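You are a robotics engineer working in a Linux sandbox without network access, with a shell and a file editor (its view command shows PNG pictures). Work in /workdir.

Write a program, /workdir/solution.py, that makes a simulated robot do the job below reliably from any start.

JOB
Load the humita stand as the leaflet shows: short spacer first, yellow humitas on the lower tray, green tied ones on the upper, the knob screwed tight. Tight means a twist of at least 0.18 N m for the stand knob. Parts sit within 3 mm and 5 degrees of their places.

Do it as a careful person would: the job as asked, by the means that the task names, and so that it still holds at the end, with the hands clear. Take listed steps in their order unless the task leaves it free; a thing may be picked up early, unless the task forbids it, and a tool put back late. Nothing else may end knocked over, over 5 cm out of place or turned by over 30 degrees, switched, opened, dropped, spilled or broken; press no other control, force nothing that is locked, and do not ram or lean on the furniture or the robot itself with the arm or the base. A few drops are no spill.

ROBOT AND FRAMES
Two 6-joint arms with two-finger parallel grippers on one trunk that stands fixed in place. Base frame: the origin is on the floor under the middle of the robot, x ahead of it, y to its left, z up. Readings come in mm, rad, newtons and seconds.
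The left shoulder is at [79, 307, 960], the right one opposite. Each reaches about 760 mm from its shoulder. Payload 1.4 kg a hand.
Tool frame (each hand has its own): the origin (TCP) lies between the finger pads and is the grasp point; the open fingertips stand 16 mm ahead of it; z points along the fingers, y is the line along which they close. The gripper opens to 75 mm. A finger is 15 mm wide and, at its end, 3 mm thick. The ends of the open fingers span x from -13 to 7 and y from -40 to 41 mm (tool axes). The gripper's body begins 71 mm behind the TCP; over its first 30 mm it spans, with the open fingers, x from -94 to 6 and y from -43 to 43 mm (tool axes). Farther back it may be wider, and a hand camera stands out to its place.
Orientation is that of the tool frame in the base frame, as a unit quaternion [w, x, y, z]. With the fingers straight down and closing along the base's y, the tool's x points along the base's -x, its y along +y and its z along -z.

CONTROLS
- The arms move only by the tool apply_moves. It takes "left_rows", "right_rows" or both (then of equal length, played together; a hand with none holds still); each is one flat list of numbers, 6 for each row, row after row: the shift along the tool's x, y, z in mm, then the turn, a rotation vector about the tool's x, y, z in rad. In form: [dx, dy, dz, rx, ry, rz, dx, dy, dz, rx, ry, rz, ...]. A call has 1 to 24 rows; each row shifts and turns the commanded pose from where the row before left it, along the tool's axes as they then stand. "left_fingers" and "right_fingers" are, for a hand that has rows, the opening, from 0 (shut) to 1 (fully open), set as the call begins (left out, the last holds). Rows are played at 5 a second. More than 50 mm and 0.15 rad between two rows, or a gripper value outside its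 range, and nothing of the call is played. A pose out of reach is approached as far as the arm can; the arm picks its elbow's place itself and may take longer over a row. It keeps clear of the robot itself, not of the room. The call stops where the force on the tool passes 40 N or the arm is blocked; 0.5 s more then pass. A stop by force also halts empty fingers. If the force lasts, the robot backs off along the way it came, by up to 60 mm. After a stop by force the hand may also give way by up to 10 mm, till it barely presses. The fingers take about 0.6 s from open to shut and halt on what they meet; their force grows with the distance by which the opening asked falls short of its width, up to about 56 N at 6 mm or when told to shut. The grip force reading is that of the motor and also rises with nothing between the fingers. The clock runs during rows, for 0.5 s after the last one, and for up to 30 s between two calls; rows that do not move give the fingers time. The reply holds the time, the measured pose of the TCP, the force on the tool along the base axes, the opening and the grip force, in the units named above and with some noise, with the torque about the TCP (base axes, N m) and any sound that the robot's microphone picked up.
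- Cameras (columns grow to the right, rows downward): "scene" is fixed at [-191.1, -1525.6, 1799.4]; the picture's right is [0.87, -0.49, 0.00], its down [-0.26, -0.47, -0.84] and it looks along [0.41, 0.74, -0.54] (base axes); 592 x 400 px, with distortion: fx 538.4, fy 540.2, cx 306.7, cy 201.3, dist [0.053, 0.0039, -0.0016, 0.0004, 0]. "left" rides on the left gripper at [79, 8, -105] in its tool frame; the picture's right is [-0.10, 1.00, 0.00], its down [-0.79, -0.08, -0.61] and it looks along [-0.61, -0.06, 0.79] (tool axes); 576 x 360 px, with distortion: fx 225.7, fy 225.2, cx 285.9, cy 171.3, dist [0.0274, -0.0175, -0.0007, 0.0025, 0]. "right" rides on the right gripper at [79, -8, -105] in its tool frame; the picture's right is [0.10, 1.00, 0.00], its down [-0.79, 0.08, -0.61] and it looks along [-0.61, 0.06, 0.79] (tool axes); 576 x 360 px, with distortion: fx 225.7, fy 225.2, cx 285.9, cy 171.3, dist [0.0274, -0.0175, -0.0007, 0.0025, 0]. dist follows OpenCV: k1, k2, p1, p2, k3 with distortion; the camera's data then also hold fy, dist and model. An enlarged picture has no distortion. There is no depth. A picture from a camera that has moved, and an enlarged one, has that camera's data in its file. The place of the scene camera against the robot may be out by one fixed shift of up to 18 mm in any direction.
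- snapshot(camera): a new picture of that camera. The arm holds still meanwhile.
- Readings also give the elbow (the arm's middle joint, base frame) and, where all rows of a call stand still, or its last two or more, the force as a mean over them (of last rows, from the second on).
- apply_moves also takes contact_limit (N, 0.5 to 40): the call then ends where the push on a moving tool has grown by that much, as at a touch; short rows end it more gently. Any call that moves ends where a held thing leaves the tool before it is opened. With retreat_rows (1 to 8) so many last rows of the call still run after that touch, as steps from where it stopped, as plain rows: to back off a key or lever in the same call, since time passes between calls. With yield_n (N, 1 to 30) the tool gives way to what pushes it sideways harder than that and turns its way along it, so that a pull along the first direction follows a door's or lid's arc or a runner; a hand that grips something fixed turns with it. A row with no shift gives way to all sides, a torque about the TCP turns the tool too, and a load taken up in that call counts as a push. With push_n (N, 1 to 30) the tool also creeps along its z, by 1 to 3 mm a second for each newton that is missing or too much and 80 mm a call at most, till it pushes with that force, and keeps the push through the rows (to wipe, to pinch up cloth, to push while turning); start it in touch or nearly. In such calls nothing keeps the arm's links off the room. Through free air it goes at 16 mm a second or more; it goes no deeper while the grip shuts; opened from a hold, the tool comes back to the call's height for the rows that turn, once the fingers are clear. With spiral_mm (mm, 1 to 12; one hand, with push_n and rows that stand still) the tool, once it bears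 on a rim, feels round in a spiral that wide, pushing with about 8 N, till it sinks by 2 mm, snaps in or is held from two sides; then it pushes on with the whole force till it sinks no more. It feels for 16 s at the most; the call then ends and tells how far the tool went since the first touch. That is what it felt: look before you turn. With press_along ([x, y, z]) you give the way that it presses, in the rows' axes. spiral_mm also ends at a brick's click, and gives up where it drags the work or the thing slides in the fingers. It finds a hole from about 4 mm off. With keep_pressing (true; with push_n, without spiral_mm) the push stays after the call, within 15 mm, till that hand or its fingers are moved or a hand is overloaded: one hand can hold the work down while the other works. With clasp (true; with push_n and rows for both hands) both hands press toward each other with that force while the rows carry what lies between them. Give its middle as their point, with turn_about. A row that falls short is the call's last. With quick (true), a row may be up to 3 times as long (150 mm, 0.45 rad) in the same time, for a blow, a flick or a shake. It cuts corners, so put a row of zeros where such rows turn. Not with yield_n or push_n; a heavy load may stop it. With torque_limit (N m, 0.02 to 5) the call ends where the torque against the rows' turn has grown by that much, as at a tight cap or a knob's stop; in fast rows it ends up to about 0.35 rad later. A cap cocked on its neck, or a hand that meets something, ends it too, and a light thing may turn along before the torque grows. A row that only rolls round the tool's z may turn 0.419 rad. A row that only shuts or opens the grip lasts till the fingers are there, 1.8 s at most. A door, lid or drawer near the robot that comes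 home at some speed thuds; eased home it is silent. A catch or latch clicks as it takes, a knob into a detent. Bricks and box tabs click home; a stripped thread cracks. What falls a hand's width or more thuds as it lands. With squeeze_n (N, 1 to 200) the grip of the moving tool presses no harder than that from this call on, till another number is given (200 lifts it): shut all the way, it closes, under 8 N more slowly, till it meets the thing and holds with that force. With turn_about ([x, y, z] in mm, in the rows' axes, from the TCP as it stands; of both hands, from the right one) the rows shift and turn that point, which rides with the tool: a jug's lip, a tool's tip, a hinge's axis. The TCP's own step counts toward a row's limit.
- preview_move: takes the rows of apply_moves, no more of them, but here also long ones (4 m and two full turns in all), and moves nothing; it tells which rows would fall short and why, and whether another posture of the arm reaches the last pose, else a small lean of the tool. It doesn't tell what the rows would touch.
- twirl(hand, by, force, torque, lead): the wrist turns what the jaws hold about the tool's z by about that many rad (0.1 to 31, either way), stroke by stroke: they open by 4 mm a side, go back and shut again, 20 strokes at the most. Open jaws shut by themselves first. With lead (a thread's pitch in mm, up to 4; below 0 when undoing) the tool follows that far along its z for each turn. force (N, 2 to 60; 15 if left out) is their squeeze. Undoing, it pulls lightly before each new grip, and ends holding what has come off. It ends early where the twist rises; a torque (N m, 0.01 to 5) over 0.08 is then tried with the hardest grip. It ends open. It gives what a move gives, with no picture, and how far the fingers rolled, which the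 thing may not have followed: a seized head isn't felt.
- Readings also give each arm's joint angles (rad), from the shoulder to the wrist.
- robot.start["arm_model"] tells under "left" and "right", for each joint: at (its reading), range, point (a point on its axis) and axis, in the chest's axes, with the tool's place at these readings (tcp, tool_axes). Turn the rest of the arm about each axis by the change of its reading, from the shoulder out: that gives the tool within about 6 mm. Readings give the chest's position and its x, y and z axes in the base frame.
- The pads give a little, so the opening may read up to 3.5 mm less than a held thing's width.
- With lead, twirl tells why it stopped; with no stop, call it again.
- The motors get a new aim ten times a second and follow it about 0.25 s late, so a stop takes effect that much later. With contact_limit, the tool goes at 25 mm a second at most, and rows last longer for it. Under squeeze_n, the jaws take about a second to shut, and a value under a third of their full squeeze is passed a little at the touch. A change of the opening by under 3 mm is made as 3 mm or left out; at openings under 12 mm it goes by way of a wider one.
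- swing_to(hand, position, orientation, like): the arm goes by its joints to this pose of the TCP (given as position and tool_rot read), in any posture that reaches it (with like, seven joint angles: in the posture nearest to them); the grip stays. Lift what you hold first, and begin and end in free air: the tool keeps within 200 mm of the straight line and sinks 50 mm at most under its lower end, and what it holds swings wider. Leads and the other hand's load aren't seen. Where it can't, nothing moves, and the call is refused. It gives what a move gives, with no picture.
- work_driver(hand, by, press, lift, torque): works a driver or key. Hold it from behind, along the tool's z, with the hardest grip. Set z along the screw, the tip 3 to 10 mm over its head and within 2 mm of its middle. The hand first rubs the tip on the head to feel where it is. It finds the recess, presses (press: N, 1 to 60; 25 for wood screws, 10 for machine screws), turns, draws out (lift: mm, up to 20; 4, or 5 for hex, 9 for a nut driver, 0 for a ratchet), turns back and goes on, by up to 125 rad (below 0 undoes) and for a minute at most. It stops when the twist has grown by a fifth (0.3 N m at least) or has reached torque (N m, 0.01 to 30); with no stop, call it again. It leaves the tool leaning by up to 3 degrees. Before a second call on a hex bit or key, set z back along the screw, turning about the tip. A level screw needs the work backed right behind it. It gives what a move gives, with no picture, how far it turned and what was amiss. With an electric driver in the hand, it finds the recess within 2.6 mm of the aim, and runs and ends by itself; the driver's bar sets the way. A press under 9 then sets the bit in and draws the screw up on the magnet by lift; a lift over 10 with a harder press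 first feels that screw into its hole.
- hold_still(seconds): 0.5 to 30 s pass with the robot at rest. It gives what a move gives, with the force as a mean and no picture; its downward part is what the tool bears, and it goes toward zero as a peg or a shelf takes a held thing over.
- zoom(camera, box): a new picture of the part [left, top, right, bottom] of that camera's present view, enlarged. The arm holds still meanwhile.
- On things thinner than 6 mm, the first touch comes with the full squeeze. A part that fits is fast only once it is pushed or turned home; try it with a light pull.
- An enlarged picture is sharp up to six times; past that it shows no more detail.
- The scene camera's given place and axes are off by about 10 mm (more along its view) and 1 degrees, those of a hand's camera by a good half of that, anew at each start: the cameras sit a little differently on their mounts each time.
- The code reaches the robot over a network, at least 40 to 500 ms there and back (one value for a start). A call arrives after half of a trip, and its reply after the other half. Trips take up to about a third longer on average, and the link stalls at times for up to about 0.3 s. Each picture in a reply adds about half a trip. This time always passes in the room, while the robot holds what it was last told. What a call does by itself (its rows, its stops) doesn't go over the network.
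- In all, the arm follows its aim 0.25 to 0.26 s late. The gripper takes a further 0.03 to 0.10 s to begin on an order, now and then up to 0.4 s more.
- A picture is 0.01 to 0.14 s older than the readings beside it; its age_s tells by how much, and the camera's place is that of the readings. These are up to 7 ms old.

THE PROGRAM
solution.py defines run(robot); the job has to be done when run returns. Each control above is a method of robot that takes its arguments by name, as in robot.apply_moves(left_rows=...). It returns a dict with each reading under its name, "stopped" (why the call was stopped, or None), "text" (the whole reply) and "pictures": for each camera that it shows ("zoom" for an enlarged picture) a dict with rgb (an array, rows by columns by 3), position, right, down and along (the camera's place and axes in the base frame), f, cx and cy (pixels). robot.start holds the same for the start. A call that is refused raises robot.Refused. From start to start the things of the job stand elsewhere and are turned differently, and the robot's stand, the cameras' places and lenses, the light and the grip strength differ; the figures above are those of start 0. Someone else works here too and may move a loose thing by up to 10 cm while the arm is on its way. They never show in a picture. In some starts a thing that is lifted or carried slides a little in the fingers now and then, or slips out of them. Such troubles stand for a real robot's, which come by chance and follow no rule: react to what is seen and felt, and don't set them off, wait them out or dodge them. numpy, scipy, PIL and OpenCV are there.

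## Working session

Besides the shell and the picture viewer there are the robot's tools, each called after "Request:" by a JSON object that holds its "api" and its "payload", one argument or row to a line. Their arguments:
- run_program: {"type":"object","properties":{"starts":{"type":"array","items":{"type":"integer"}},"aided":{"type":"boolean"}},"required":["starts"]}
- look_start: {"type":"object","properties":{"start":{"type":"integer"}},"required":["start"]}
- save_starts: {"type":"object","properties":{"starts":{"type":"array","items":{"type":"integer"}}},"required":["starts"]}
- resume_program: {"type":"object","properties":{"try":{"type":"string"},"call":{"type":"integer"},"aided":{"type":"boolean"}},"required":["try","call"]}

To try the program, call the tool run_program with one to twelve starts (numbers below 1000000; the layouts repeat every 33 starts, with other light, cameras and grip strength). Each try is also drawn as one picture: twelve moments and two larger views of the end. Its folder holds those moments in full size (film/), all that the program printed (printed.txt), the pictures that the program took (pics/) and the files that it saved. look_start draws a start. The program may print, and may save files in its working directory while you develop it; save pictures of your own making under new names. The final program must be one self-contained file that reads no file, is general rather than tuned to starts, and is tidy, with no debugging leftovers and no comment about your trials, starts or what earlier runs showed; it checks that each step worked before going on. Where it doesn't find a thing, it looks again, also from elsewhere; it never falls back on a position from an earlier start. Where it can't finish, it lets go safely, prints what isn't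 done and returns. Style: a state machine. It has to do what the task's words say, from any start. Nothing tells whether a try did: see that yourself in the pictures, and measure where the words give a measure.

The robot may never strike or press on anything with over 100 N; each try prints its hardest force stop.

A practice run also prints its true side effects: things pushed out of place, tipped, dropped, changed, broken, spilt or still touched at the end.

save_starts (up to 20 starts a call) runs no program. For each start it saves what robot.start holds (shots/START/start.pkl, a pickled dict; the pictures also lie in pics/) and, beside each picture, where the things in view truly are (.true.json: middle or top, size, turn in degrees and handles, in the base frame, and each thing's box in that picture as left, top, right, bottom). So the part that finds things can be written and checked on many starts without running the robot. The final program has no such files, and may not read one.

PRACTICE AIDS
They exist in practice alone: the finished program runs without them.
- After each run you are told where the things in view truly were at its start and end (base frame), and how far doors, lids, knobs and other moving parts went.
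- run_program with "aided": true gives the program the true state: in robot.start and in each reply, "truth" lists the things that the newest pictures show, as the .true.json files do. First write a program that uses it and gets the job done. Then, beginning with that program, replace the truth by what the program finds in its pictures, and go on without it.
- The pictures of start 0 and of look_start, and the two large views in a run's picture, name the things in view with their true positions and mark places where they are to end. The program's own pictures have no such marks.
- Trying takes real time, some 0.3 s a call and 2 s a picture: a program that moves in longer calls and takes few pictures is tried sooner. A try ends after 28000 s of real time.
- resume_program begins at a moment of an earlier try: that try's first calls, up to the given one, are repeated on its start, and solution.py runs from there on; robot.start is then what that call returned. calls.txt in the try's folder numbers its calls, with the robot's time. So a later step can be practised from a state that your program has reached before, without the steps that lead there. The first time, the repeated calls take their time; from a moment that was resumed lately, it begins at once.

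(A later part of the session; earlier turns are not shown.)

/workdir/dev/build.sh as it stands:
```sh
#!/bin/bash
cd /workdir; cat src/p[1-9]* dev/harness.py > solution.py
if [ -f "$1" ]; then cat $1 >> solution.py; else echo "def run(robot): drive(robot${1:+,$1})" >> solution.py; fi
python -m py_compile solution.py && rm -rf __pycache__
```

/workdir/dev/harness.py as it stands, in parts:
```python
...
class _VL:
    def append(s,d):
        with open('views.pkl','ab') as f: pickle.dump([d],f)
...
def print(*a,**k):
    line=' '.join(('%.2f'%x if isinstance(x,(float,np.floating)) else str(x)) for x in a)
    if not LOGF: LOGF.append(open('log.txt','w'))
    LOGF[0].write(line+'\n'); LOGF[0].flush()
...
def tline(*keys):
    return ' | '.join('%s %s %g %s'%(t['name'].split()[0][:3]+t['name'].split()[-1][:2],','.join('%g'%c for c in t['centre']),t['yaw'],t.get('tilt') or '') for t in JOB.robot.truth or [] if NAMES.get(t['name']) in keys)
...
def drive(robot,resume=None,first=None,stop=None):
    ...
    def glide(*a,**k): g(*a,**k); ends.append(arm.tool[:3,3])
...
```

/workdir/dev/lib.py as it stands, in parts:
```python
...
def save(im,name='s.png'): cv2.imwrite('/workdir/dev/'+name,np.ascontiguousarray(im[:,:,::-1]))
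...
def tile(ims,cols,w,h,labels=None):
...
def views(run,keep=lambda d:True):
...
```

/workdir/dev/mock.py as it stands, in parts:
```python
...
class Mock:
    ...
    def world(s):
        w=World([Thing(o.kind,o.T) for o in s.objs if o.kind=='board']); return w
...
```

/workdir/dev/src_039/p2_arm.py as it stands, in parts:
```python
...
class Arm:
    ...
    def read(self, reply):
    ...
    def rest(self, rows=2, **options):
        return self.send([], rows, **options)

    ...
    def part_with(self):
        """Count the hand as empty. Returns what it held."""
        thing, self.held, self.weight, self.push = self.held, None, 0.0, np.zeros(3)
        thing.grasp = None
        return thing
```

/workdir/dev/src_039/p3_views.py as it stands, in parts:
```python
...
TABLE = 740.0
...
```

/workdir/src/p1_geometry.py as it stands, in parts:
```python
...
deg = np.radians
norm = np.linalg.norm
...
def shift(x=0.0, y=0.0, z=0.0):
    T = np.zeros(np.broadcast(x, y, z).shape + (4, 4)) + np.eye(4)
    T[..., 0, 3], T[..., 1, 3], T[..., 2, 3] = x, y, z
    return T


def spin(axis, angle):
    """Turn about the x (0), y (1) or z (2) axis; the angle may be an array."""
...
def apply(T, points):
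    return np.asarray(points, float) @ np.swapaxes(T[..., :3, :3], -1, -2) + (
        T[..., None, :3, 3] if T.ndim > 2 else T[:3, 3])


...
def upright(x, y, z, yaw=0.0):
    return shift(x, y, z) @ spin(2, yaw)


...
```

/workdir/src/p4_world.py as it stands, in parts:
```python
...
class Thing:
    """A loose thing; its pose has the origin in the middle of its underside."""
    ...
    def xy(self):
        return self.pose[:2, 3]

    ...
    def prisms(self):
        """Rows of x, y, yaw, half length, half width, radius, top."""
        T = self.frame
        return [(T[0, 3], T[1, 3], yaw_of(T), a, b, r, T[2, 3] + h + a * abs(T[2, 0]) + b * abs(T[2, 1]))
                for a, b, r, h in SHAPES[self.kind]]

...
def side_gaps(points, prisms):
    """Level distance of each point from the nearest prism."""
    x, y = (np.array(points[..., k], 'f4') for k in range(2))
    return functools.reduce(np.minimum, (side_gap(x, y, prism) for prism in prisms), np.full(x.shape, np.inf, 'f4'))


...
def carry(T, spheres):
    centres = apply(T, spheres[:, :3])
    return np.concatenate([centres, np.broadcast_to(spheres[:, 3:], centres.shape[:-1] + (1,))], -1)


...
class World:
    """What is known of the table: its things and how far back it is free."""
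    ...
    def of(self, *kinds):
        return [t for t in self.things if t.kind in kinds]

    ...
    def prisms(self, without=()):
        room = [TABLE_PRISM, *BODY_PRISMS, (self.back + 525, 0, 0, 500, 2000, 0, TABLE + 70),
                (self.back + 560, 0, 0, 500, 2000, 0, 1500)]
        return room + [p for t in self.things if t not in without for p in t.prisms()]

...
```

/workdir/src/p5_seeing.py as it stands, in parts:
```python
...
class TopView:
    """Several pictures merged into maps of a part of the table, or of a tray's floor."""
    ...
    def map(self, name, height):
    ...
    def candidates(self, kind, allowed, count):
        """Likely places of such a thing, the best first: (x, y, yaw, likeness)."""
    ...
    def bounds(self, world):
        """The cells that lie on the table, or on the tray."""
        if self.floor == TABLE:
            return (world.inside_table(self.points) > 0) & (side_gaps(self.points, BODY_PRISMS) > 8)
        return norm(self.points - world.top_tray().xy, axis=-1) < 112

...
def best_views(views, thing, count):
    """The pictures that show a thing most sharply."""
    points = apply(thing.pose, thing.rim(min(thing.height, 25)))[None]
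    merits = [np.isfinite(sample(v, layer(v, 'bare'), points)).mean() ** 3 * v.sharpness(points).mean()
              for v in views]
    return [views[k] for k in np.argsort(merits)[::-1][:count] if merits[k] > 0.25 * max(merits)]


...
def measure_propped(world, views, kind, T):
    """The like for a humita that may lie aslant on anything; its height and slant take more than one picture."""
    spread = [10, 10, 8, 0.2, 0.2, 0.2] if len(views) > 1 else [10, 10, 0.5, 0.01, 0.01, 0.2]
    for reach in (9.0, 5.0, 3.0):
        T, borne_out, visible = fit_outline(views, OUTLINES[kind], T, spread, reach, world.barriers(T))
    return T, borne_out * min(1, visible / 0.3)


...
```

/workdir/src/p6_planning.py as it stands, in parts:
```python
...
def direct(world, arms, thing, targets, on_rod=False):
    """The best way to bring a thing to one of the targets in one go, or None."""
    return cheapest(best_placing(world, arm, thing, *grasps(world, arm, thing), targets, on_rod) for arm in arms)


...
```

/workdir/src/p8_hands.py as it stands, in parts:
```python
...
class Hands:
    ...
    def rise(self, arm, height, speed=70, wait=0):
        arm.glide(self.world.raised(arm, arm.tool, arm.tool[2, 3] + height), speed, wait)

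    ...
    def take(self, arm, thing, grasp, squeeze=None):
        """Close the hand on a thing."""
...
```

```bash
cd /workdir; tail -2 runs/040_start129/calls.txt; cat > /tmp/run.py <<'E'
def drop(job,thing,x,y,z,yaw):
    t=direct(job.world,job.arms,thing,upright(x,y,TABLE+z,deg(yaw)))
    if not t: print('no drop',thing.kind,x,y); return
    job.take(t); job.hands.carry(t.arm,t.target,12); t.arm.glide(t.target@t.arm.held.grasp,30,wait=1); t.arm.rest(4,opening=75)
    t.arm.part_with().pose=t.target; job.hands.rise(t.arm,60); t.arm.failures.pop(); print('dropped',tline(thing.kind))
def run(robot):
    seen=[]
    def stop(job,state):
        if state.__name__=='survey' and len(seen)==0 and job.transfers:
            seen.append(1)
            near=lambda k,x,y:min(job.world.of(k),key=lambda t:norm(t.xy-(x,y)))
            drop(job,near('yellow humita',534,421),590,250,22,20)
            drop(job,near('green humita',425,-542),455,-451,40,2)
            drop(job,near('yellow humita',410,-63),455,-322,42,55)
        return state.__name__=='choose' or job.troubles>5
    drive(robot,resume='040_start129/end_0143.pkl',first=lambda job:job.survey,stop=stop)
E
dev/build.sh /tmp/run.py
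```

```text
261 431.0 s apply_moves
262 431.1 s zoom
```

Request:
{"api": "resume_program", "payload": {
  "try": "040_start129",
  "call": 262,
  "aided": true
}}

```text
start 129: the program ran to its end; ended at 1061 s after 424 calls; force stops 0; side effects: none; picture: runs/041_start129/film.png
truly, at the start (base frame, mm): steamer stand foot middle [699.0, -61.0, 813.0], turned 36.0 degrees; short spacer middle [552.0, -15.0, 751.0], turned 166.0 degrees; steamer tray middle [667.0, 232.0, 755.0], turned -94.0 degrees; cheese humita middle [419.0, -61.0, 752.0], turned -162.0 degrees; cheese humita middle [540.0, 424.0, 752.0], turned 149.0 degrees; cheese humita middle [398.0, 76.0, 756.0], turned 89.0 degrees; cheese humita middle [433.0, 252.0, 758.0], turned -97.0 degrees; long spacer middle [408.0, -140.0, 758.0], turned -19.0 degrees; steamer tray middle [679.0, -329.0, 755.0], turned -5.0 degrees; sweet humita middle [478.0, -221.0, 758.0], turned -80.0 degrees; sweet humita middle [468.0, -327.0, 758.0], turned -5.0 degrees; sweet humita middle [468.0, -423.0, 758.0], turned -176.0 degrees; sweet humita middle [436.0, -540.0, 756.0], turned -165.0 degrees; stand knob middle [519.0, -108.0, 756.0], turned 45.0 degrees; cheese humita board middle [462.0, 145.0, 743.0], turned -90.0 degrees; sweet humita board middle [468.0, -366.0, 743.0], turned -91.0 degrees
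truly, at the end (base frame, mm): steamer stand foot middle [699.0, -61.0, 813.0], turned 36.0 degrees; short spacer middle [552.0, -15.0, 751.0], turned 166.0 degrees; steamer tray middle [667.0, 232.0, 755.0], turned -94.0 degrees; cheese humita middle [473.0, -371.0, 758.0], turned -179.0 degrees; cheese humita middle [522.0, 362.0, 752.0], turned -165.0 degrees; cheese humita middle [398.0, 76.0, 756.0], turned 89.0 degrees; cheese humita middle [433.0, 252.0, 758.0], turned -97.0 degrees; long spacer middle [408.0, -140.0, 758.0], turned -19.0 degrees; steamer tray middle [679.0, -329.0, 755.0], turned -5.0 degrees; sweet humita middle [485.0, -236.0, 758.0], turned -180.0 degrees; sweet humita middle [474.0, -326.0, 758.0], turned -2.0 degrees; sweet humita middle [480.0, -416.0, 758.0], turned -175.0 degrees; sweet humita middle [474.0, -462.0, 758.0], turned -175.0 degrees; stand knob middle [519.0, -108.0, 756.0], turned 45.0 degrees; cheese humita board middle [462.0, 145.0, 743.0], turned -90.0 degrees; sweet humita board middle [472.0, -366.0, 743.0], turned -90.0 degrees
```

```bash
cd /workdir; cut -c1-340 runs/041_start129/log.txt
```

```text
#### call 143 t=0 real 0 cpu 1 survey
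  things bo(455,144) bo(460,-372) tr(660,228) tr(670,-333) fo(690,-65) ye(394,74) ye(410,-63) ye(535,421) ye(425,249) gr(425,-543) gr(458,-426) gr(458,-331) kn(510,-111) lo(399,-143) sh(543,-18) gr^16(501,-279) missing [] spot None
#### call 168 t=458 real 58 cpu 7 unpile
  propped [ 501.2 -276.3  768.5] [76.1 12.  -3.2] -> [ 499.6 -276.8  769.6] [76.9 11.4  0.6] (np.float64(0.9835164835164835), np.float64(0.8666666666666667)) swehu 511,-273,769 -105 15 | swehu 468,-328,758 -5  | swehu 468,-423,758 -176  | swehu 436,-540,756 -165 9
== aside green humita right tilt 10 cost 0.2 from [ 498.9 -279.2  757.4] to [ 470. -240.  746.] yaw 0
  meas 177 [0.  0.3 0.2] [ 0.1  0.1 -0.3] 0.62
  meas 180 [-1.2 -0.   0.2] [-0.   0.2 -2. ] 0.62
  gripped 182 43.60 7.10 [ 0.2 -0.2  2. ] [-0.2 -0.1 -0.1]
  inhand 184 [0.3 0.  0.5] [-0.   1.1 -0.3]  [100.   61.4] w 43.60 tilt [14, 9]
  inhand 187 [ 0.1 -0.1  0.2] [ 0.1  0.2 -0.2]  [100.   61.4] w 43.60 tilt [2, 9]
#### call 191 t=504 real 134 cpu 8 survey
== aside yellow humita left tilt 20 cost 0.1 from [534.9 420.8 739.6] to [590. 250. 762.] yaw -160
  meas 194 [ 0.2 -0.9  0.4] [-0.2  0.   0.2] 1.00
  meas 197 [ 0.8 -0.1  0.2] [-0.   0.2 -0.1] 0.99
  gripped 200 43.20 4.40 [-1.3  0.1  2.2] [ 0.4  0.6 -0. ]
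  inhand 202 [ 0.6 -0.  -0.9] [ 0.1  0.1 -0. ]  [97.9 67.1] w 43.20 tilt [15]
  inhand 205 [-0.2  0.1  0.5] [-0.   1.  -0.1]  [100.   65.7] w 43.20 tilt [2, 15]
dropped chehu 419,-61,752 -162  | chehu 593,255,764 -156  | chehu 398,76,756 89 15 | chehu 433,252,758 -97 
== aside green humita right tilt 10 cost 0.0 from [ 425.  -543.2  743.5] to [ 455. -451.  780.] yaw 2
  meas 211 [0.  3.  0.1] [ 1.8 -0.4  1.6] 1.00
  meas 214 [-1.1 -0.5  1.1] [-0.6 -0.5  0.1] 0.99
  gripped 216 44.40 6.20 [ 1.2 -0.   0.4] [-0.  -0.1 -0. ]
  inhand 218 [-0.7 -0.4  1. ] [ 0.3 -2.3 -0.1]  [100.   62.9] w 44.40 tilt [10]
  inhand 221 [-0.5  0.1  0.2] [ 0.1 -0.6 -0.1]  [100.   38.6] w 44.40 tilt [9]
dropped swehu 482,-237,758 180  | swehu 468,-328,758 -5  | swehu 468,-423,758 -176  | swehu 468,-457,768 -179 58
== aside yellow humita right tilt 10 cost 0.1 from [409.9 -63.3 739.4] to [ 455. -322.  782.] yaw 55
  meas 226 [-1.  -1.5  0.7] [-0.   0.1 -0.2] 1.00
  meas 229 [-1.5 -0.1  0.2] [ 0.  -0.1  0.1] 1.00
  gripped 232 43.20 3.90 [ 0.1 -0.1  1.2] [-0.2  0.3  0. ]
  inhand 234 [ 0.  -0.4  0.4] [ 0.1 -1.6  0.2]  [100.   61.4] w 43.20 tilt [15]
  inhand 237 [-0.4 -0.   0.7] [0.2 0.  0.1]  [100.   62.9] w 43.20 tilt [2, 15]
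dropped chehu 466,-319,783 -125 5 | chehu 593,255,764 -156  | chehu 398,76,756 89 15 | chehu 433,252,758 -97 
  things bo(455,144) bo(460,-370) tr(670,-333) tr(660,228) fo(690,-65) ye(394,74) ye(425,249) gr(473,-239) gr(458,-426) kn(511,-111) lo(399,-143) sh(544,-18) ye^10(587,251) ye^29(458,-323) missing ['green humita'] spot None
#### call 265 t=611 real 331 cpu 14 unpile
  propped [ 455.9 -323.2  781.4] [57.7 -5.7 -5.7] -> [ 454.  -322.8  783. ] [56.5 -5.  -4.9] (np.float64(1.0), np.float64(0.9666666666666667)) chehu 466,-319,783 -125 5 | chehu 593,255,764 -156  | chehu 398,76,756 89 15 | chehu 433,252,758 -97 
== aside yellow humita right tilt 10 cost 0.1 from [ 455.5 -322.5  770.6] to [ 455. -330.  746.] yaw 0
  meas 274 [-0.   0.2  0.5] [-0.1  0.1 -0.1] 0.38
  meas 277 [-1.  -0.   0.4] [ 0.1 -0.3 -1.4] 0.38
  gripped 280 43.60 3.70 [0.3 1.3 1.5] [-0.2  0.1 -0.2]
  inhand 282 [-0.1 -0.9  0.4] [0.2 0.8 0.2]  [100.   61.4] w 43.60 tilt [5, 15]
  inhand 285 [-0.5 -0.4  0.6] [ 0.1  0.7 -0.1]  [100.   61.4] w 43.60 tilt [1, 15]
  unsettled 293 [ 4.6 -0.5  9.6] [-0.3 -1.2 -0.1] q [-0.09, 0.66, 1.76, 0.45, -0.05, -0.02] lag [ -6.1  67.4  30.2 -27.3 -12.6   7.7]
#### call 295 t=663 real 425 cpu 15 survey
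  things bo(455,144) bo(460,-368) tr(670,-333) tr(659,228) fo(690,-65) ye(394,74) ye(425,249) gr(473,-239) kn(511,-111) lo(399,-143) sh(543,-18) ye^10(587,251) ye^30(461,-338) missing ['green humita'] spot None
#### call 320 t=690 real 477 cpu 20 unpile
  propped [ 461.5 -337.7  782.7] [11.3  4.8 -1.7] -> [ 460.3 -338.3  783. ] [10.6  4.3  0.8] (np.float64(1.0), np.float64(0.9952380952380953)) chehu 472,-335,783 -170 5 | chehu 593,255,764 -156  | chehu 398,76,756 89 15 | chehu 433,252,758 -97 
== aside yellow humita right tilt 10 cost 0.0 from [ 459.3 -338.4  770.5] to [ 455. -345.  746.] yaw 0
  meas 329 [-0.4  0.2  0.3] [ 0.2  0.1 -0.1] 0.38
  meas 332 [-0.8 -0.5  0.6] [ 0.2 -0.  -0.4] 0.38
  gripped 334 43.20 6.40 [ 0.9 -0.2  0.5] [ 0.  0. -0.]
  inhand 336 [-0.4 -0.3  1.3] [ 0.2 -0.1 -0.2]  [100.   61.4] w 43.20 tilt [5, 15]
  inhand 339 [-0.2 -0.3  0.4] [ 0.2  0.3 -0.2]  [100.   61.4] w 43.20 tilt [1, 15]
  unsettled 347 [ 2.2 -0.4 15.1] [-0.  -0.5 -0. ] q [-0.12, 0.67, 1.71, 0.53, -0.05, -0.05] lag [ -4.1  75.7  44.8 -63.1  15.7  11.7]
#### call 349 t=737 real 572 cpu 21 survey
  things bo(455,144) bo(461,-369) tr(670,-333) tr(660,228) fo(690,-65) ye(394,74) ye(425,249) ye(457,-378) gr(474,-239) gr(461,-332) kn(511,-110) lo(399,-143) sh(543,-18) ye^10(587,251) missing ['green humita'] spot None
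#### call 374 t=764 real 623 cpu 27 unpile
  propped [586.4 251.1 762.8] [24.6 -1.8 -0.5] -> [586.6 251.5 763.8] [24.8 -1.6  1.2] (np.float64(1.0), np.float64(1.0)) chehu 469,-375,758 175  | chehu 593,255,764 -156  | chehu 398,76,756 89 15 | chehu 433,252,758 -97 
== aside yellow humita left tilt 20 cost 0.3 from [586.8 251.9 751.3] to [515. 360. 740.] yaw 15
  meas 382 [ 0.3 -0.4 -0.3] [ 0.1 -0.  -0.5] 0.38
  meas 385 [-0.6  0.3  0.6] [-0.2 -0.3  0.4] 0.38
  gripped 387 43.20 6.80 [ 1.2 -0.4  3.8] [-0.2 -0.3  0. ]
  inhand 389 [-0.9  0.1 -0.3] [-0.1  0.7  0.1]  [100.   65.7] w 43.20 tilt [1, 15]
  inhand 392 [0.2 0.  0.1] [-0.2 -0.2  0.1]  [100.   65.7] w 43.20 tilt [2, 15]
#### call 396 t=804 real 690 cpu 28 survey
  things bo(455,144) bo(461,-369) tr(670,-333) tr(660,228) fo(690,-65) ye(394,74) ye(515,358) ye(425,249) ye(457,-378) gr(474,-239) gr(461,-331) kn(511,-111) lo(399,-143) sh(543,-18) missing ['green humita'] spot None
  things bo(455,144) bo(460,-369) tr(670,-333) tr(660,229) fo(690,-65) ye(392,74) ye(515,359) ye(425,250) ye(457,-377) gr(474,-239) gr(461,-331) kn(511,-111) lo(399,-143) sh(544,-18) gr^7(458,-423) missing ['green humita'] spot None
#### call 452 t=876 real 821 cpu 44 unpile
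  propped [ 457.2 -426.2  759.2] [ 1.3 -5.9 15.2] -> [ 456.6 -426.   759.7] [ 2.3 -1.6  0.6] (np.float64(0.9444444444444444), np.float64(0.6857142857142857)) swehu 483,-237,758 179  | swehu 471,-328,758 -5  | swehu 469,-423,758 -176  | swehu 469,-457,768 -179 57
Trouble: no way to take the green humita off what it lies on
#### call 459 t=900 real 857 cpu 44 recover
#### call 461 t=903 real 862 cpu 44 survey
  things bo(455,144) bo(461,-369) tr(670,-333) tr(660,228) fo(690,-65) ye(515,359) ye(393,74) ye(425,249) ye(457,-378) gr(474,-239) gr(461,-332) kn(511,-110) lo(399,-143) sh(543,-18) missing ['green humita'] spot None
  things bo(454,144) bo(461,-369) tr(660,229) tr(669,-333) fo(690,-65) ye(515,359) ye(392,74) ye(425,250) ye(457,-377) gr(474,-239) gr(461,-332) kn(511,-111) lo(398,-143) sh(543,-18) gr^3(443,-447) missing ['green humita'] spot None
#### call 517 t=977 real 1000 cpu 60 unpile
  propped [ 436.6 -451.5  752.7] [104.  -16.5 -33.5] -> [ 437.  -450.   753.5] [106.3 -17.4 -28.8] (np.float64(0.640625), np.float64(0.6095238095238096)) swehu 483,-237,758 179  | swehu 471,-328,758 -5  | swehu 469,-423,758 -176  | swehu 469,-457,768 -179 57
== aside green humita right tilt 10 cost 2.1 from [ 441.9 -445.1  743. ] to [ 455. -465.  746.] yaw 165
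  meas 525 [-0.1  2.7 -0. ] [ 0.1 -0.  -4.6] 1.00
  anchor moved 527 [ 0.   0.2 -1.3] dt 0.80
  meas 528 [ 1.5 -1.8 -0.2] [ 0.1 -0.4  2. ] 1.00
  unsettled 535 [-0.2  1.9  1.9] [ 0.8 -0.3  0. ] q [-0.64, 0.68, 1.95, 0.24, -0.49, 0.97] lag [ 18.8  40.8  10.9 -31.5  49.8   8.1]
Trouble: the green humita is not in the hand
#### call 540 t=1029 real 1090 cpu 60 recover
#### call 542 t=1032 real 1096 cpu 60 survey
  things bo(455,144) bo(464,-368) tr(660,228) tr(670,-333) fo(690,-65) ye(515,359) ye(393,74) ye(425,249) ye(461,-374) gr(475,-238) gr(463,-329) gr(463,-464) gr(470,-418) kn(511,-110) lo(399,-143) sh(543,-18) missing [] spot None
#### call 567 t=1061 real 1192 cpu 107 choose
#### end call 567 t=1061 real 1192 done False troubles 3
```

```bash
cd /workdir; cat > dev/b2.py <<'E'
exec(open('/workdir/dev/lib.py').read())
A=views('041_start129',lambda d:d['n']>237)
def show(T): return '%s ypr %s'%((apply(T,(0,0,12.5))-(0,0,740)).round(0),np.degrees(Rotation.from_matrix(T[:3,:3]).as_euler('ZYX')).round(0))
kind='green humita'
for lo,hi in ((237,265),(396,424),(396,452)):
    S=[v for v in A if lo<v.n<=hi and v.who[0]=='overview']
    w=World([t for t in [v for v in A if v.n>hi][0].world.things if not t.propped]); w.corners=np.array([(300,-760),(1000,-760),(1000,760),(300,760.)])
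    print(lo,len(S),[t.xy.round() for t in w.of(kind)])
    top=TopView(S,(150,-780),(960,780))
    allowed=top.bounds(w)&(side_gaps(top.points,[t.prisms()[0] for t in w.of(kind)])>0)
    for x,y,yaw,like in top.candidates(kind,allowed,3):
        g=upright(x,y,TABLE+24,yaw); vs=best_views(S,Thing(kind,g),4); print(x,y,round(np.degrees(yaw)),'%.2f'%like)
        res=[]
        for dy,r in itertools.product((0,45,90,135),(0,50,-50)):
            T,b=measure_propped(w,vs,kind,g@spin(2,deg(dy))@spin(0,deg(r))@shift(z=-12.5)); res.append((b,dy,r,show(T)))
        for r in sorted(res)[::-1][:4]: print('    %.2f'%r[0],*r[1:])
N=[v for v in A if v.who[0]=='locate_propped' and 452<v.n<460]
for r in (0,50,-50):
    T,b=measure_propped(w,N,kind,upright(457,-458,765,0)@spin(0,deg(r))@shift(z=-12.5)); print(r,show(T),b)
save(tile([v.rgb for v in N]+[(255*top.map(kind,15)[100:260,100:220]).astype('u1')],2,576,360))
E
python dev/b2.py
```

```text
237 16 [array([ 473., -239.]), array([ 458., -426.])]
440.0 -450.0 100 0.64
    0.96 90 -50 [ 457. -459.   29.] ypr [-178.    2.  -58.]
    0.84 45 -50 [ 435. -438.   31.] ypr [119. -12. -45.]
    0.77 0 0 [ 443. -452.   14.] ypr [113.  -7. -25.]
    0.77 0 -50 [ 443. -452.   14.] ypr [113.  -7. -26.]
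492.0 -446.0 100 0.62
    0.73 90 0 [ 466. -452.   26.] ypr [-176.    3.    3.]
    0.60 45 -50 [ 490. -445.   15.] ypr [122. -21. -64.]
    0.60 45 50 [ 493. -443.   18.] ypr [135. -16.  41.]
    0.52 45 0 [ 496. -448.   17.] ypr [122. -12.  11.]
424.0 -338.0 70 0.42
    0.35 90 50 [ 443. -345.    8.] ypr [140.  -6.  54.]
    0.32 0 50 [ 425. -334.   10.] ypr [72.  2. 61.]
    0.31 0 0 [ 426. -352.   21.] ypr [73.  7. -9.]
    0.31 90 -50 [ 443. -334.   23.] ypr [164.  19. -32.]
396 18 [array([ 474., -239.]), array([ 461., -331.])]
436.0 -442.0 100 0.69
    0.91 90 50 [ 461. -453.   21.] ypr [-178.    5.   21.]
    0.81 135 50 [ 447. -435.   13.] ypr [-129.  -22.   65.]
    0.66 45 -50 [ 438. -446.   22.] ypr [138.  -4. -65.]
    0.66 45 0 [ 444. -446.   16.] ypr [136. -15.  35.]
488.0 -442.0 110 0.64
    0.96 90 -50 [ 459. -460.   27.] ypr [-178.    2.  -59.]
    0.74 45 -50 [ 479. -441.   31.] ypr [128. -28. -59.]
    0.63 45 0 [ 470. -432.   35.] ypr [148.  -7.  28.]
    0.63 45 50 [ 479. -434.   34.] ypr [140. -21.  45.]
600.0 696.0 50 0.51
    0.35 0 50 [605. 700.  18.] ypr [45.  9. 60.]
    0.31 0 -50 [605. 700.  23.] ypr [ 45.  -0. -69.]
    0.27 135 0 [604. 695.  21.] ypr [-146.  -10.  -17.]
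    0.25 0 0 [600. 701.  21.] ypr [44.  5.  3.]
396 36 [array([ 474., -239.]), array([ 461., -331.]), array([ 458., -423.])]
436.0 -446.0 100 0.68
    0.68 45 -50 [ 437. -446.   23.] ypr [138.  -4. -66.]
    0.62 0 0 [ 437. -450.   14.] ypr [ 94.  -2. -14.]
    0.62 0 -50 [ 437. -450.   14.] ypr [ 94.  -2. -14.]
    0.62 90 50 [ 446. -455.   20.] ypr [-177.    5.   48.]
488.0 -444.0 100 0.60
    0.66 90 0 [ 471. -453.   24.] ypr [-179.   -4.    8.]
    0.63 0 0 [ 486. -444.   18.] ypr [100. -11.  31.]
    0.58 45 0 [ 490. -445.   22.] ypr [125. -24.  34.]
    0.57 45 50 [ 492. -440.   24.] ypr [135. -24.  44.]
454.0 -216.0 80 0.40
    0.72 90 50 [ 473. -223.    7.] ypr [179.   2.  74.]
    0.42 0 -50 [ 454. -215.   16.] ypr [ 78.   9. -15.]
    0.41 0 0 [ 453. -215.   17.] ypr [ 79.   8. -14.]
    0.35 135 50 [ 463. -217.   18.] ypr [-121.   -1.   33.]
0 [ 459. -456.   17.] ypr [-2.  5. -4.] 0.8804347826086957
50 [ 456. -460.   29.] ypr [ 0. -2. 55.] 0.9629629629629629
-50 [ 463. -460.   10.] ypr [  1.   5. -62.] 0.8
```

View /workdir/dev/s.png

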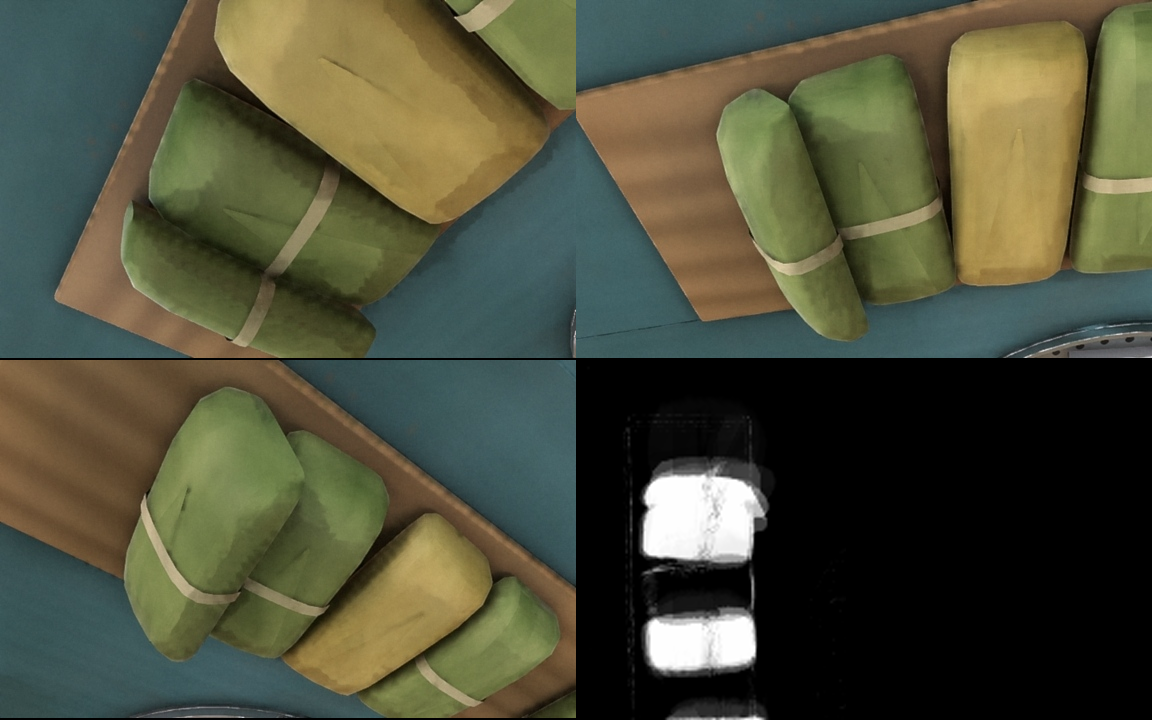

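```bash
cd /workdir; wc -l src/*; cat src/p7*
```

```text
   155 src/p1_geometry.py
   286 src/p2_arm.py
   215 src/p3_views.py
   283 src/p4_world.py
   363 src/p5_seeing.py
   499 src/p6_planning.py
   378 src/p7_eyes.py
   366 src/p8_hands.py
   305 src/p9_job.py
  2850 total


# ---------------------------------------------------------------- two arms at one table

def rest_joints(side):
    return np.array([0.7 * SIGN[side], -0.15, 1.85, 1.2, 0, 0])


class Cell:
    """The arms and the world that they share; one arm works while the other rests out of its way."""

    def __init__(self, robot):
        self.robot, self.world = robot, World()
        self.arms = [Arm(robot, 'right'), Arm(robot, 'left')]
        self.active = None

    def spread_arms(self):
        for arm in self.arms:
            arm.follow([rest_joints(arm.side)], opening=8)

    def park(self):
        if self.active:
            arm = self.active
            self.travel(arm, arm.cal.tool(rest_joints(arm.side)))
            self.active = None

    def travel(self, arm, T, wait=0, opening=None, margin=16.0):
        """Move a hand to a pose through free air."""
        if self.active is not arm:
            self.park()
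            self.active = arm
        if opening is not None and opening > arm.opening:
            arm.opening = opening
        for _ in range(3):
            why = arm.follow(self.world.route(arm, T, margin), 130 if arm.held else 220, wait, opening=opening)
            arm.check_hold()
            if not why:
                return
            if 'out of reach' not in why:
                break
        raise Trouble('the %s arm was stopped on its way: %s' % (arm.side, why))

    def hover(self, arm, T, opening=None):
        """Travel to where fine work begins, and renew the arm's aim there, since it strays with time."""
        self.travel(arm, T, 2, opening)
        if arm.weight < HEAVY:
            arm.anchor()

    def nearest_arm(self, point):
        """The arm that is to look at a point: the working one, unless it is much farther from it."""
        return min(self.arms, key=lambda arm: max(norm(point - shoulder(arm.side)), 560) - 20 * (arm is self.active))


# ---------------------------------------------------------------- finding and measuring things

TABLE_REGION = (150, -780), (960, 780)
HALF_PICTURES = ([0, 0, 320, 200], [256, 0, 576, 200])
# Hand poses for pictures of the whole table: x, y (outward), z, azimuth (outward) and tilt in degrees.
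OVERVIEW = [(300, 430, 1000, 10, 3), (430, 410, 1010, 5, 22), (440, 140, 1010, -15, 22), (300, 130, 1000, -15, 3)]
SECOND_OVERVIEW = [(260, 520, 975, -20, 0), (470, 500, 975, -20, 28), (510, 270, 975, 35, 28),
                   (480, 80, 975, -50, 30), (260, 260, 965, 0, -5)]


class Eyes:
    """Everything that is done with the hands' cameras."""

    def __init__(self, cell):
        self.cell, self.world = cell, cell.world
        self.calibrator = Calibrator(cell.arms)

    def overview(self, arm, x, y, z, azimuth, tilt):
        s = SIGN[arm.side]
        self.cell.travel(arm, shift(x, y * s, z) @ pointing(deg(azimuth * s), deg(tilt)), wait=3, opening=8)
        views = [View(arm.robot.zoom(camera=arm.side, box=box)['pictures']['zoom'], arm) for box in HALF_PICTURES]
        if len(arm.samples) < 2 * len(OVERVIEW):
            arm.samples += views
            arm.table_colour = table_colour(arm.samples)
        return views

    def sight_tray(self, arm, guess):
        """Add a picture of a tray on the table to the calibration."""
        calibrator = self.calibrator
        known = calibrator.count(arm)
        away = [norm(T[:2, 3] - guess[:2, 3]) for T, _ in calibrator.markers]
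        marker = int(np.argmin(away)) if min(away, default=NEVER) < 200 else None
        if marker is not None:
            guess = upright(*guess[:3, 3], yaw_of(calibrator.markers[marker][0]))
        view = photograph(arm, apply(guess, ring(160 if known < 3 else 135)))
        for pitch in [0] if known else deg([0, -3.5, 3.5, -7, 7]):
            T, count = find_tray(view, view.pitched(guess, pitch), span=60 if known < 3 else 24)
            if T is not None:
                calibrator.add(view, calibrator.add_marker(T, True) if marker is None else marker, T, count)
                calibrator.solve()
                return

    def calibrate_roughly(self, places):
        """Look over the table, and use each tray that shows on the way to calibrate the arms."""
        views = []
        for arm in self.cell.arms:
            for place in places:
                views += self.overview(arm, *place)
                top = TopView(views[-2:], *TABLE_REGION, 4.0)
                near = (norm(top.points - views[-1].eye[:2], axis=-1) < 590) & (top.points[..., 0] > 430)
                for x, y, _, likeness in top.candidates('tray', near, 2):
                    if likeness > (0.6 if self.calibrator.count(arm) else 0.38):
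                        self.sight_tray(arm, upright(x, y, TABLE))
        return views

    def sighting_poses(self, arm, count):
        """Postures, as unlike as can be, from which a tray shows well; each with that tray's pose."""
        trays = np.array([T for T, _ in self.calibrator.markers] + [t.pose for t in self.world.of('tray')])
        trays = trays[[k for k, T in enumerate(trays) if not (norm(trays[:k, :2, 3] - T[:2, 3], axis=1) < 200).any()]]
        r, bearing, z, azimuth, tilt = grid(
            np.arange(300, 620, 50), deg(np.arange(-45, 61, 15)) * -SIGN[arm.side],
            (830, 900, 980) if self.world.of('foot') else (950, 1000), deg(np.arange(-90, 91, 30)),
            deg([-10, 10, 28, 45]))
        x, y, _ = shoulder(arm.side)
        poses = shift(x + r * np.cos(bearing), y + r * np.sin(bearing), z) @ pointing(bearing + azimuth, tilt)
        cameras = poses @ arm.cal.mount
        p = apply(inv(cameras), trays[:, :3, 3])
        far, u, v = norm(p, axis=2), p[..., 0] / p[..., 2], p[..., 1] / p[..., 2]
        shows = ((p[..., 2] > 0) & (abs(u) < 0.8) & (v > -0.55) & (v < 0.3 * abs(u) - 0.05) & (far > 170)
                 & (far < 560) & ((cameras[:, 2, 3, None] - TABLE) / far > 0.48))
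        good = np.nonzero(shows.any(1) & (joint_room(arm.cal.joints(poses)) > 0.12))[0]
        good = good[self.world.clearance(arm, poses[good], 10) > 45]
        if not len(good):
            return []
        poses, which = poses[good], np.where(shows, far, np.inf).argmin(1)[good]
        q = arm.cal.joints(poses)
        features = np.c_[q * (1.5, 1.5, 1.2, 1, 1, 0.7), which]
        picks = [norm(features - features.mean(0), axis=1).argmin()]
        while len(picks) < count:
            picks.append(norm(features[:, None] - features[picks], axis=2).min(1).argmax())
        order = [picks.pop(0)]
        while picks:
            order.append(picks.pop(norm(q[picks] - q[order[-1]], axis=1).argmin()))
        return [(poses[k], trays[which[k]]) for k in order]

    def calibrate(self):
        """Find how the arms truly stand, from many pictures of the trays. True if they agree."""
        calibrator = self.calibrator
        views = self.calibrate_roughly(SECOND_OVERVIEW if self.cell.active else OVERVIEW)
        if not calibrator.markers:
            return False
        self.take_stock(views, 0.6)
        for arm in self.cell.arms[::-1]:
            for T, tray in self.sighting_poses(arm, 10):
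                self.cell.travel(arm, T, wait=3, opening=8, margin=30)
                self.sight_tray(arm, tray)
        return min(map(calibrator.count, self.cell.arms)) >= 5 and np.median(np.abs(calibrator.solve())) < 2

    def overviews(self, places):
        """Pictures of the whole table, from both hands."""
        arms = sorted(self.cell.arms, key=lambda arm: arm is not self.cell.active)
        return [view for arm in arms for place in places for view in self.overview(arm, *place)]

    def refresh(self, views, screens=()):
        """Bring pictures up to the newest calibration, with some clouds blanked out of them."""
        for view in views:
            view.screens, view.layers = list(screens), {}
            view.update()

    def follow_stand(self, views):
        """Find the stand roughly, in case someone has moved it."""
        self.refresh(views)
        world, (foot,) = self.world, self.world.of('foot')
        widest = world.top_tray() or foot
        top = TopView(views, widest.xy - 280, widest.xy + 280, floor=widest.pose[2, 3])
        for x, y, _, likeness in top.candidates(widest.kind, norm(top.points - widest.xy, axis=-1) < 130, 1):
            if likeness > 0.4 and norm((x, y) - widest.xy) > 10:
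                world.move_stand(shift(*(x, y) - widest.xy) @ foot.pose)

    def take_stock(self, views, lenience):
        """Find, in pictures of the whole table, all things that lie on it; one that the stand hides keeps its place."""
        world, begun = self.world, self.world.begun
        earlier = [t for t in world.of(*SMALL, 'tray') if begun and t.on_table]
        world.things = [t for t in world.things if begun and (t.kind in ('board', 'foot') or not t.on_table)]
        stand = [apply(t.pose, ring(8, ROD_TOP)) if t.kind == 'foot' else t.hull(4) for t in world.on_stand()]
        self.refresh(views, [np.vstack(stand)] if world.top_tray() else [])
        top = TopView(views, *TABLE_REGION)
        if not begun:
            world.corners = top.table_outline()
        for kind in COUNTS:
            world.things += find_things(world, top, kind, lenience)
        if self.missing():
            find_piles(world, top, lenience)
        for thing in earlier:
            taken = [t.prisms()[0] for t in world.of(*SMALL, 'tray') if t.on_table]
            if thing.kind in self.missing() and not top.is_free(thing.xy) and side_gaps(thing.xy, taken) > 10:
                world.things.append(thing)
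        if not begun:
            world.back = max([t.xy[0] + SHAPES[t.kind][0][2] for t in world.things] + [520])

    def missing(self):
        return [kind for kind, count in COUNTS.items() if len(self.world.of(kind)) < count]

    def face(self, arm, point, distance, steep, turn=0.0, without=(), spread=15.0, opening=None):
        """Bring the camera to where it sees a point well."""
        T, cost = self.world.viewpoint(arm, point, distance, deg(steep), deg(turn), without, spread)
        if cost > 100:
            raise Trouble('no place from which to look')
        self.cell.travel(arm, T, wait=3, opening=opening)

    def remeasure(self, arm, thing, reach=7.0):
        """A thing's pose by a picture from where the hand is, or None if it doesn't show where it should."""
        view = photograph(arm, thing.hull(16))
        if thing.kind == 'tray':
            T, _ = find_tray(view, thing.pose, span=24, least=30)
            return T if T is None else upright(*T[:2, 3], thing.pose[2, 3], yaw_of(T))
        T, borne_out = (measure_propped(self.world, [view], thing.kind, thing.pose) if thing.propped
                        else measure(self.world, [view], thing.kind, thing.pose, reach))
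        return T if borne_out > 0.5 else None

    def locate(self, arm, thing, opening=None):
        """Measure a loose thing from near by."""
        for turn in (0, 35):
            self.face(arm, apply(thing.pose, (0, 0, 12)), 250 if thing.kind in ('tray', 'foot') else 200, 58, turn,
                      [thing], 48 if thing.kind in HUMITAS else 20, opening)
            if not thing.on_table:
                self.sight_top_tray(arm)
            T = self.remeasure(arm, thing)
            if T is not None:
                thing.pose = T
                return
        if thing.kind != 'foot' and not thing.fitted:
            self.world.things.remove(thing)
        raise Unseen('the %s is not where it was' % thing.kind)

    def locate_propped(self, arm, humita):
        """Measure, from three sides, how a humita lies on other things."""
        views = []
        for turn, steep in ((-50, 45), (0, 60), (50, 45)):
            self.face(arm, apply(humita.pose, (0, 0, 12)), 220, steep, turn, [humita], 48)
            views.append(photograph(arm, humita.hull(20)))
        T, borne_out = measure_propped(self.world, views, humita.kind, humita.pose)
        if borne_out < 0.5:
            raise Unseen('the %s is not where it was' % humita.kind)
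        humita.pose = T

    def locate_rod(self, arm, whole_turn=False):
        """Measure the rod's top from two sides, and with it the stand."""
        world = self.world
        foot, = world.of('foot')
        covered = max([108] + [t.pose[2, 3] + t.height - TABLE for t in world.on_stand() if t.kind == 'tray'])
        yaws = deg([0] if covered > 125 else np.arange(-45, 45, 1.5) if whole_turn else np.arange(-9, 9.1))
        for turns, reach in (((-35, 35), 4), ((55, -10), 8)):
            views = []
            for turn in turns:
                self.face(arm, apply(foot.pose, (0, 0, 134)), 160, 35, turn, world.on_stand(), 8)
                views.append(photograph(arm, apply(foot.pose, np.vstack([ring(14, 104), ring(14, 152)]))))
            T, clarity = match_edges(views, foot.pose, lambda eye: rod_edges(eye, covered), yaws, reach)
            if clarity > 0.27:
                world.move_stand(upright(*T[:2, 3], TABLE, yaw_of(T)))
                return
        raise Unseen('the rod is not where it was')

    def sight_top_tray(self, arm):
        """Measure the stand's top tray from where the hand is. Returns the picture if the tray showed in it."""
        tray = self.world.top_tray()
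        view = photograph(arm, tray.hull(5))
        for span in (12, 30):
            T, _ = find_tray(view, tray.pose, span, least=25)
            if T is not None:
                self.world.move_top_tray(T)
                return view
        return None

    def views_of_top_tray(self, arm, point, distance, steep, spread=15.0, turns=(0, -35, 35)):
        """Pictures that show the top tray, taken one by one on the way round a point of the stand."""
        for turn in turns:
            self.face(arm, point, distance, steep, turn, self.world.of(*HUMITAS, 'knob', 'tray'), spread)
            view = self.sight_top_tray(arm)
            if view:
                yield view

    def locate_stand(self, arm):
        """Measure the stand, whichever way it is turned."""
        (foot,), tray = self.world.of('foot'), self.world.top_tray()
        if not tray:
            self.locate(arm, foot)
            self.locate_rod(arm, whole_turn=True)
        elif not any(self.views_of_top_tray(arm, apply(tray.pose, (0, 0, 10)), 260, 62)):
            raise Unseen('the stand is not where it was')
        elif abs(wrap(yaw_of(tray.pose) - yaw_of(foot.pose), np.pi / 2)) > deg(8):
            foot.pose = upright(*foot.xy, TABLE, yaw_of(tray.pose))

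    def search_top_tray(self, lenience):
        """Find all loose things that lie on the stand's top tray."""
        world, tray = self.world, self.world.top_tray()
        middle = apply(tray.pose, TRAY_FLOOR * UP)
        views = list(self.views_of_top_tray(self.cell.nearest_arm(middle), middle, 260, 65))
        top = TopView(views, tray.xy - 150, tray.xy + 150, floor=tray.pose[2, 3] + TRAY_FLOOR)
        on_table = world.loose(*SMALL)
        world.things = [t for t in world.things if t not in on_table]
        if views:
            for kind in HUMITAS + ('knob',):
                world.things += find_things(world, top, kind, lenience + 0.15)
            find_piles(world, top, lenience)
        world.things += on_table

    def is_seated(self, arm, thing):
        """Whether a spacer, a tray or the knob shows on the rod at the pose that it is thought to have."""
        if thing.kind in SPACERS:
            return self.spacer_shows(arm, thing)
        if thing.kind == 'knob':
            return self.knob_gap(arm) < THREAD_LENGTH + 4
        height = thing.pose[2, 3]
        seen = any(self.views_of_top_tray(arm, apply(thing.pose, (0, 0, 10)), 240, 55))
        return seen and abs(thing.pose[2, 3] - height) < 6

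    def misplacement(self, arm, humita, thorough=True):
        """How far a humita on the top tray is from its place in the nearest pocket, as a share of what is allowed.

        Only pictures from two sides tell whether one of its ends rests on a fence."""
        world, tray, views = self.world, self.world.top_tray(), []
        point, seen_at = apply(humita.pose, (0, 0, 12)), tray.pose
        across = np.degrees(wrap(yaw_of(humita.pose) + np.pi / 2 - heading(point - shoulder(arm.side)), np.pi))
        for _ in self.views_of_top_tray(arm, point, 220, 50, 52, np.copysign(1, across) * np.array([45, -35, 0])):
            for view in views:
                view.move(tray.pose @ inv(seen_at))
            view, seen_at = photograph(arm, humita.hull(16)), tray.pose
            T, borne_out = measure(world, [view], humita.kind, humita.pose, 5.0)
            if borne_out > 0.5:
                humita.pose = T
                views.append(view)
                for reach in (5.0, 3.0) if len(views) > 1 else ():
                    T = fit_outline(views, OUTLINES[humita.kind], T if reach < 5 else level(T),
                                    [4, 4, 3, 0.03, 0.1, 0.1], reach, world.barriers(T))[0]
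                offset = min(inv(tray.pose @ POCKETS) @ T, key=lambda X: norm(X[:2, 3]))
                share = max(norm(offset[:2, 3]) / 3, abs(wrap(yaw_of(offset), np.pi)) / deg(5),
                            (offset[2, 3] + 45 * abs(offset[2, 0])) / 4.8)
                if len(views) > 1 or share > 1.5 or share < 0.55 and not thorough:
                    break
        if not views:
            raise Unseen('the %s does not show on the tray' % humita.kind)
        humita.pose = T
        humita.overturned = len(views) > 1 and is_overturned(world, views, humita)
        return np.inf if humita.overturned else share

    def spacer_shows(self, arm, spacer):
        """Whether a spacer shows at its seat on the rod."""
        for turn in (0, -35, 35):
            self.face(arm, apply(spacer.pose, (0, 0, spacer.height)), 180, 40, turn, self.world.on_stand(), 10)
            view = photograph(arm, spacer.hull(16))
            if match_edges([view], spacer.pose, lambda eye: spacer_edges(eye, spacer.height))[1] > 0.09:
                return True
        return False

    def knob_gap(self, arm):
        """How far the knob stands above the top tray's hub; endless if it does not show there."""
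        knob, tray = self.world.of('knob')[0], self.world.top_tray()
        for _ in self.views_of_top_tray(arm, apply(knob.pose, (0, 0, 5)), 210, 38):
            hub = upright(*apply(tray.pose, (0, 0, tray.height / 2))[:2], tray.pose[2, 3] + tray.height)
            T, borne_out, _ = fit_outline([photograph(arm, knob.hull(14))], OUTLINES['knob'], hub @ shift(z=4),
                                          [0.5, 0.5, 6, 0.02, 0.02, 1e-4], 7.0)
            if borne_out > 0.45:
                knob.pose = upright(*hub[:2, 3], T[2, 3])
                return T[2, 3] - hub[2, 3]
        return np.inf

    def inspect(self, arm):
        """Measure how the held thing sits in the hand. A spacer has play enough on the rod to do without."""
        thing = arm.held
        if thing.kind in SPACERS:
            return
        guess = arm.tool @ inv(thing.grasp)
        view = photograph(arm, thing.hull(10, guess))
        guess = view.tool @ inv(thing.grasp)
        if thing.kind == 'tray':
            T, _ = find_tray(view, guess, least=25)
        elif thing.kind in HUMITAS:
            T, borne_out, _ = fit_outline([view], OUTLINES[thing.kind], guess, [3, 1, 2, 0.02, 0.05, 0.02], 5.0)
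            T = T if borne_out > 0.45 else None
        else:
            T, borne_out, _ = fit_outline([view], OUTLINES['knob'], guess, [5, 5, 2.5, 0.02, 0.02, 1e-4], 3.0, (), 0.2)
            T = T if borne_out > 0.55 else None
        if T is not None:
            thing.grasp = inv(T) @ view.tool
```

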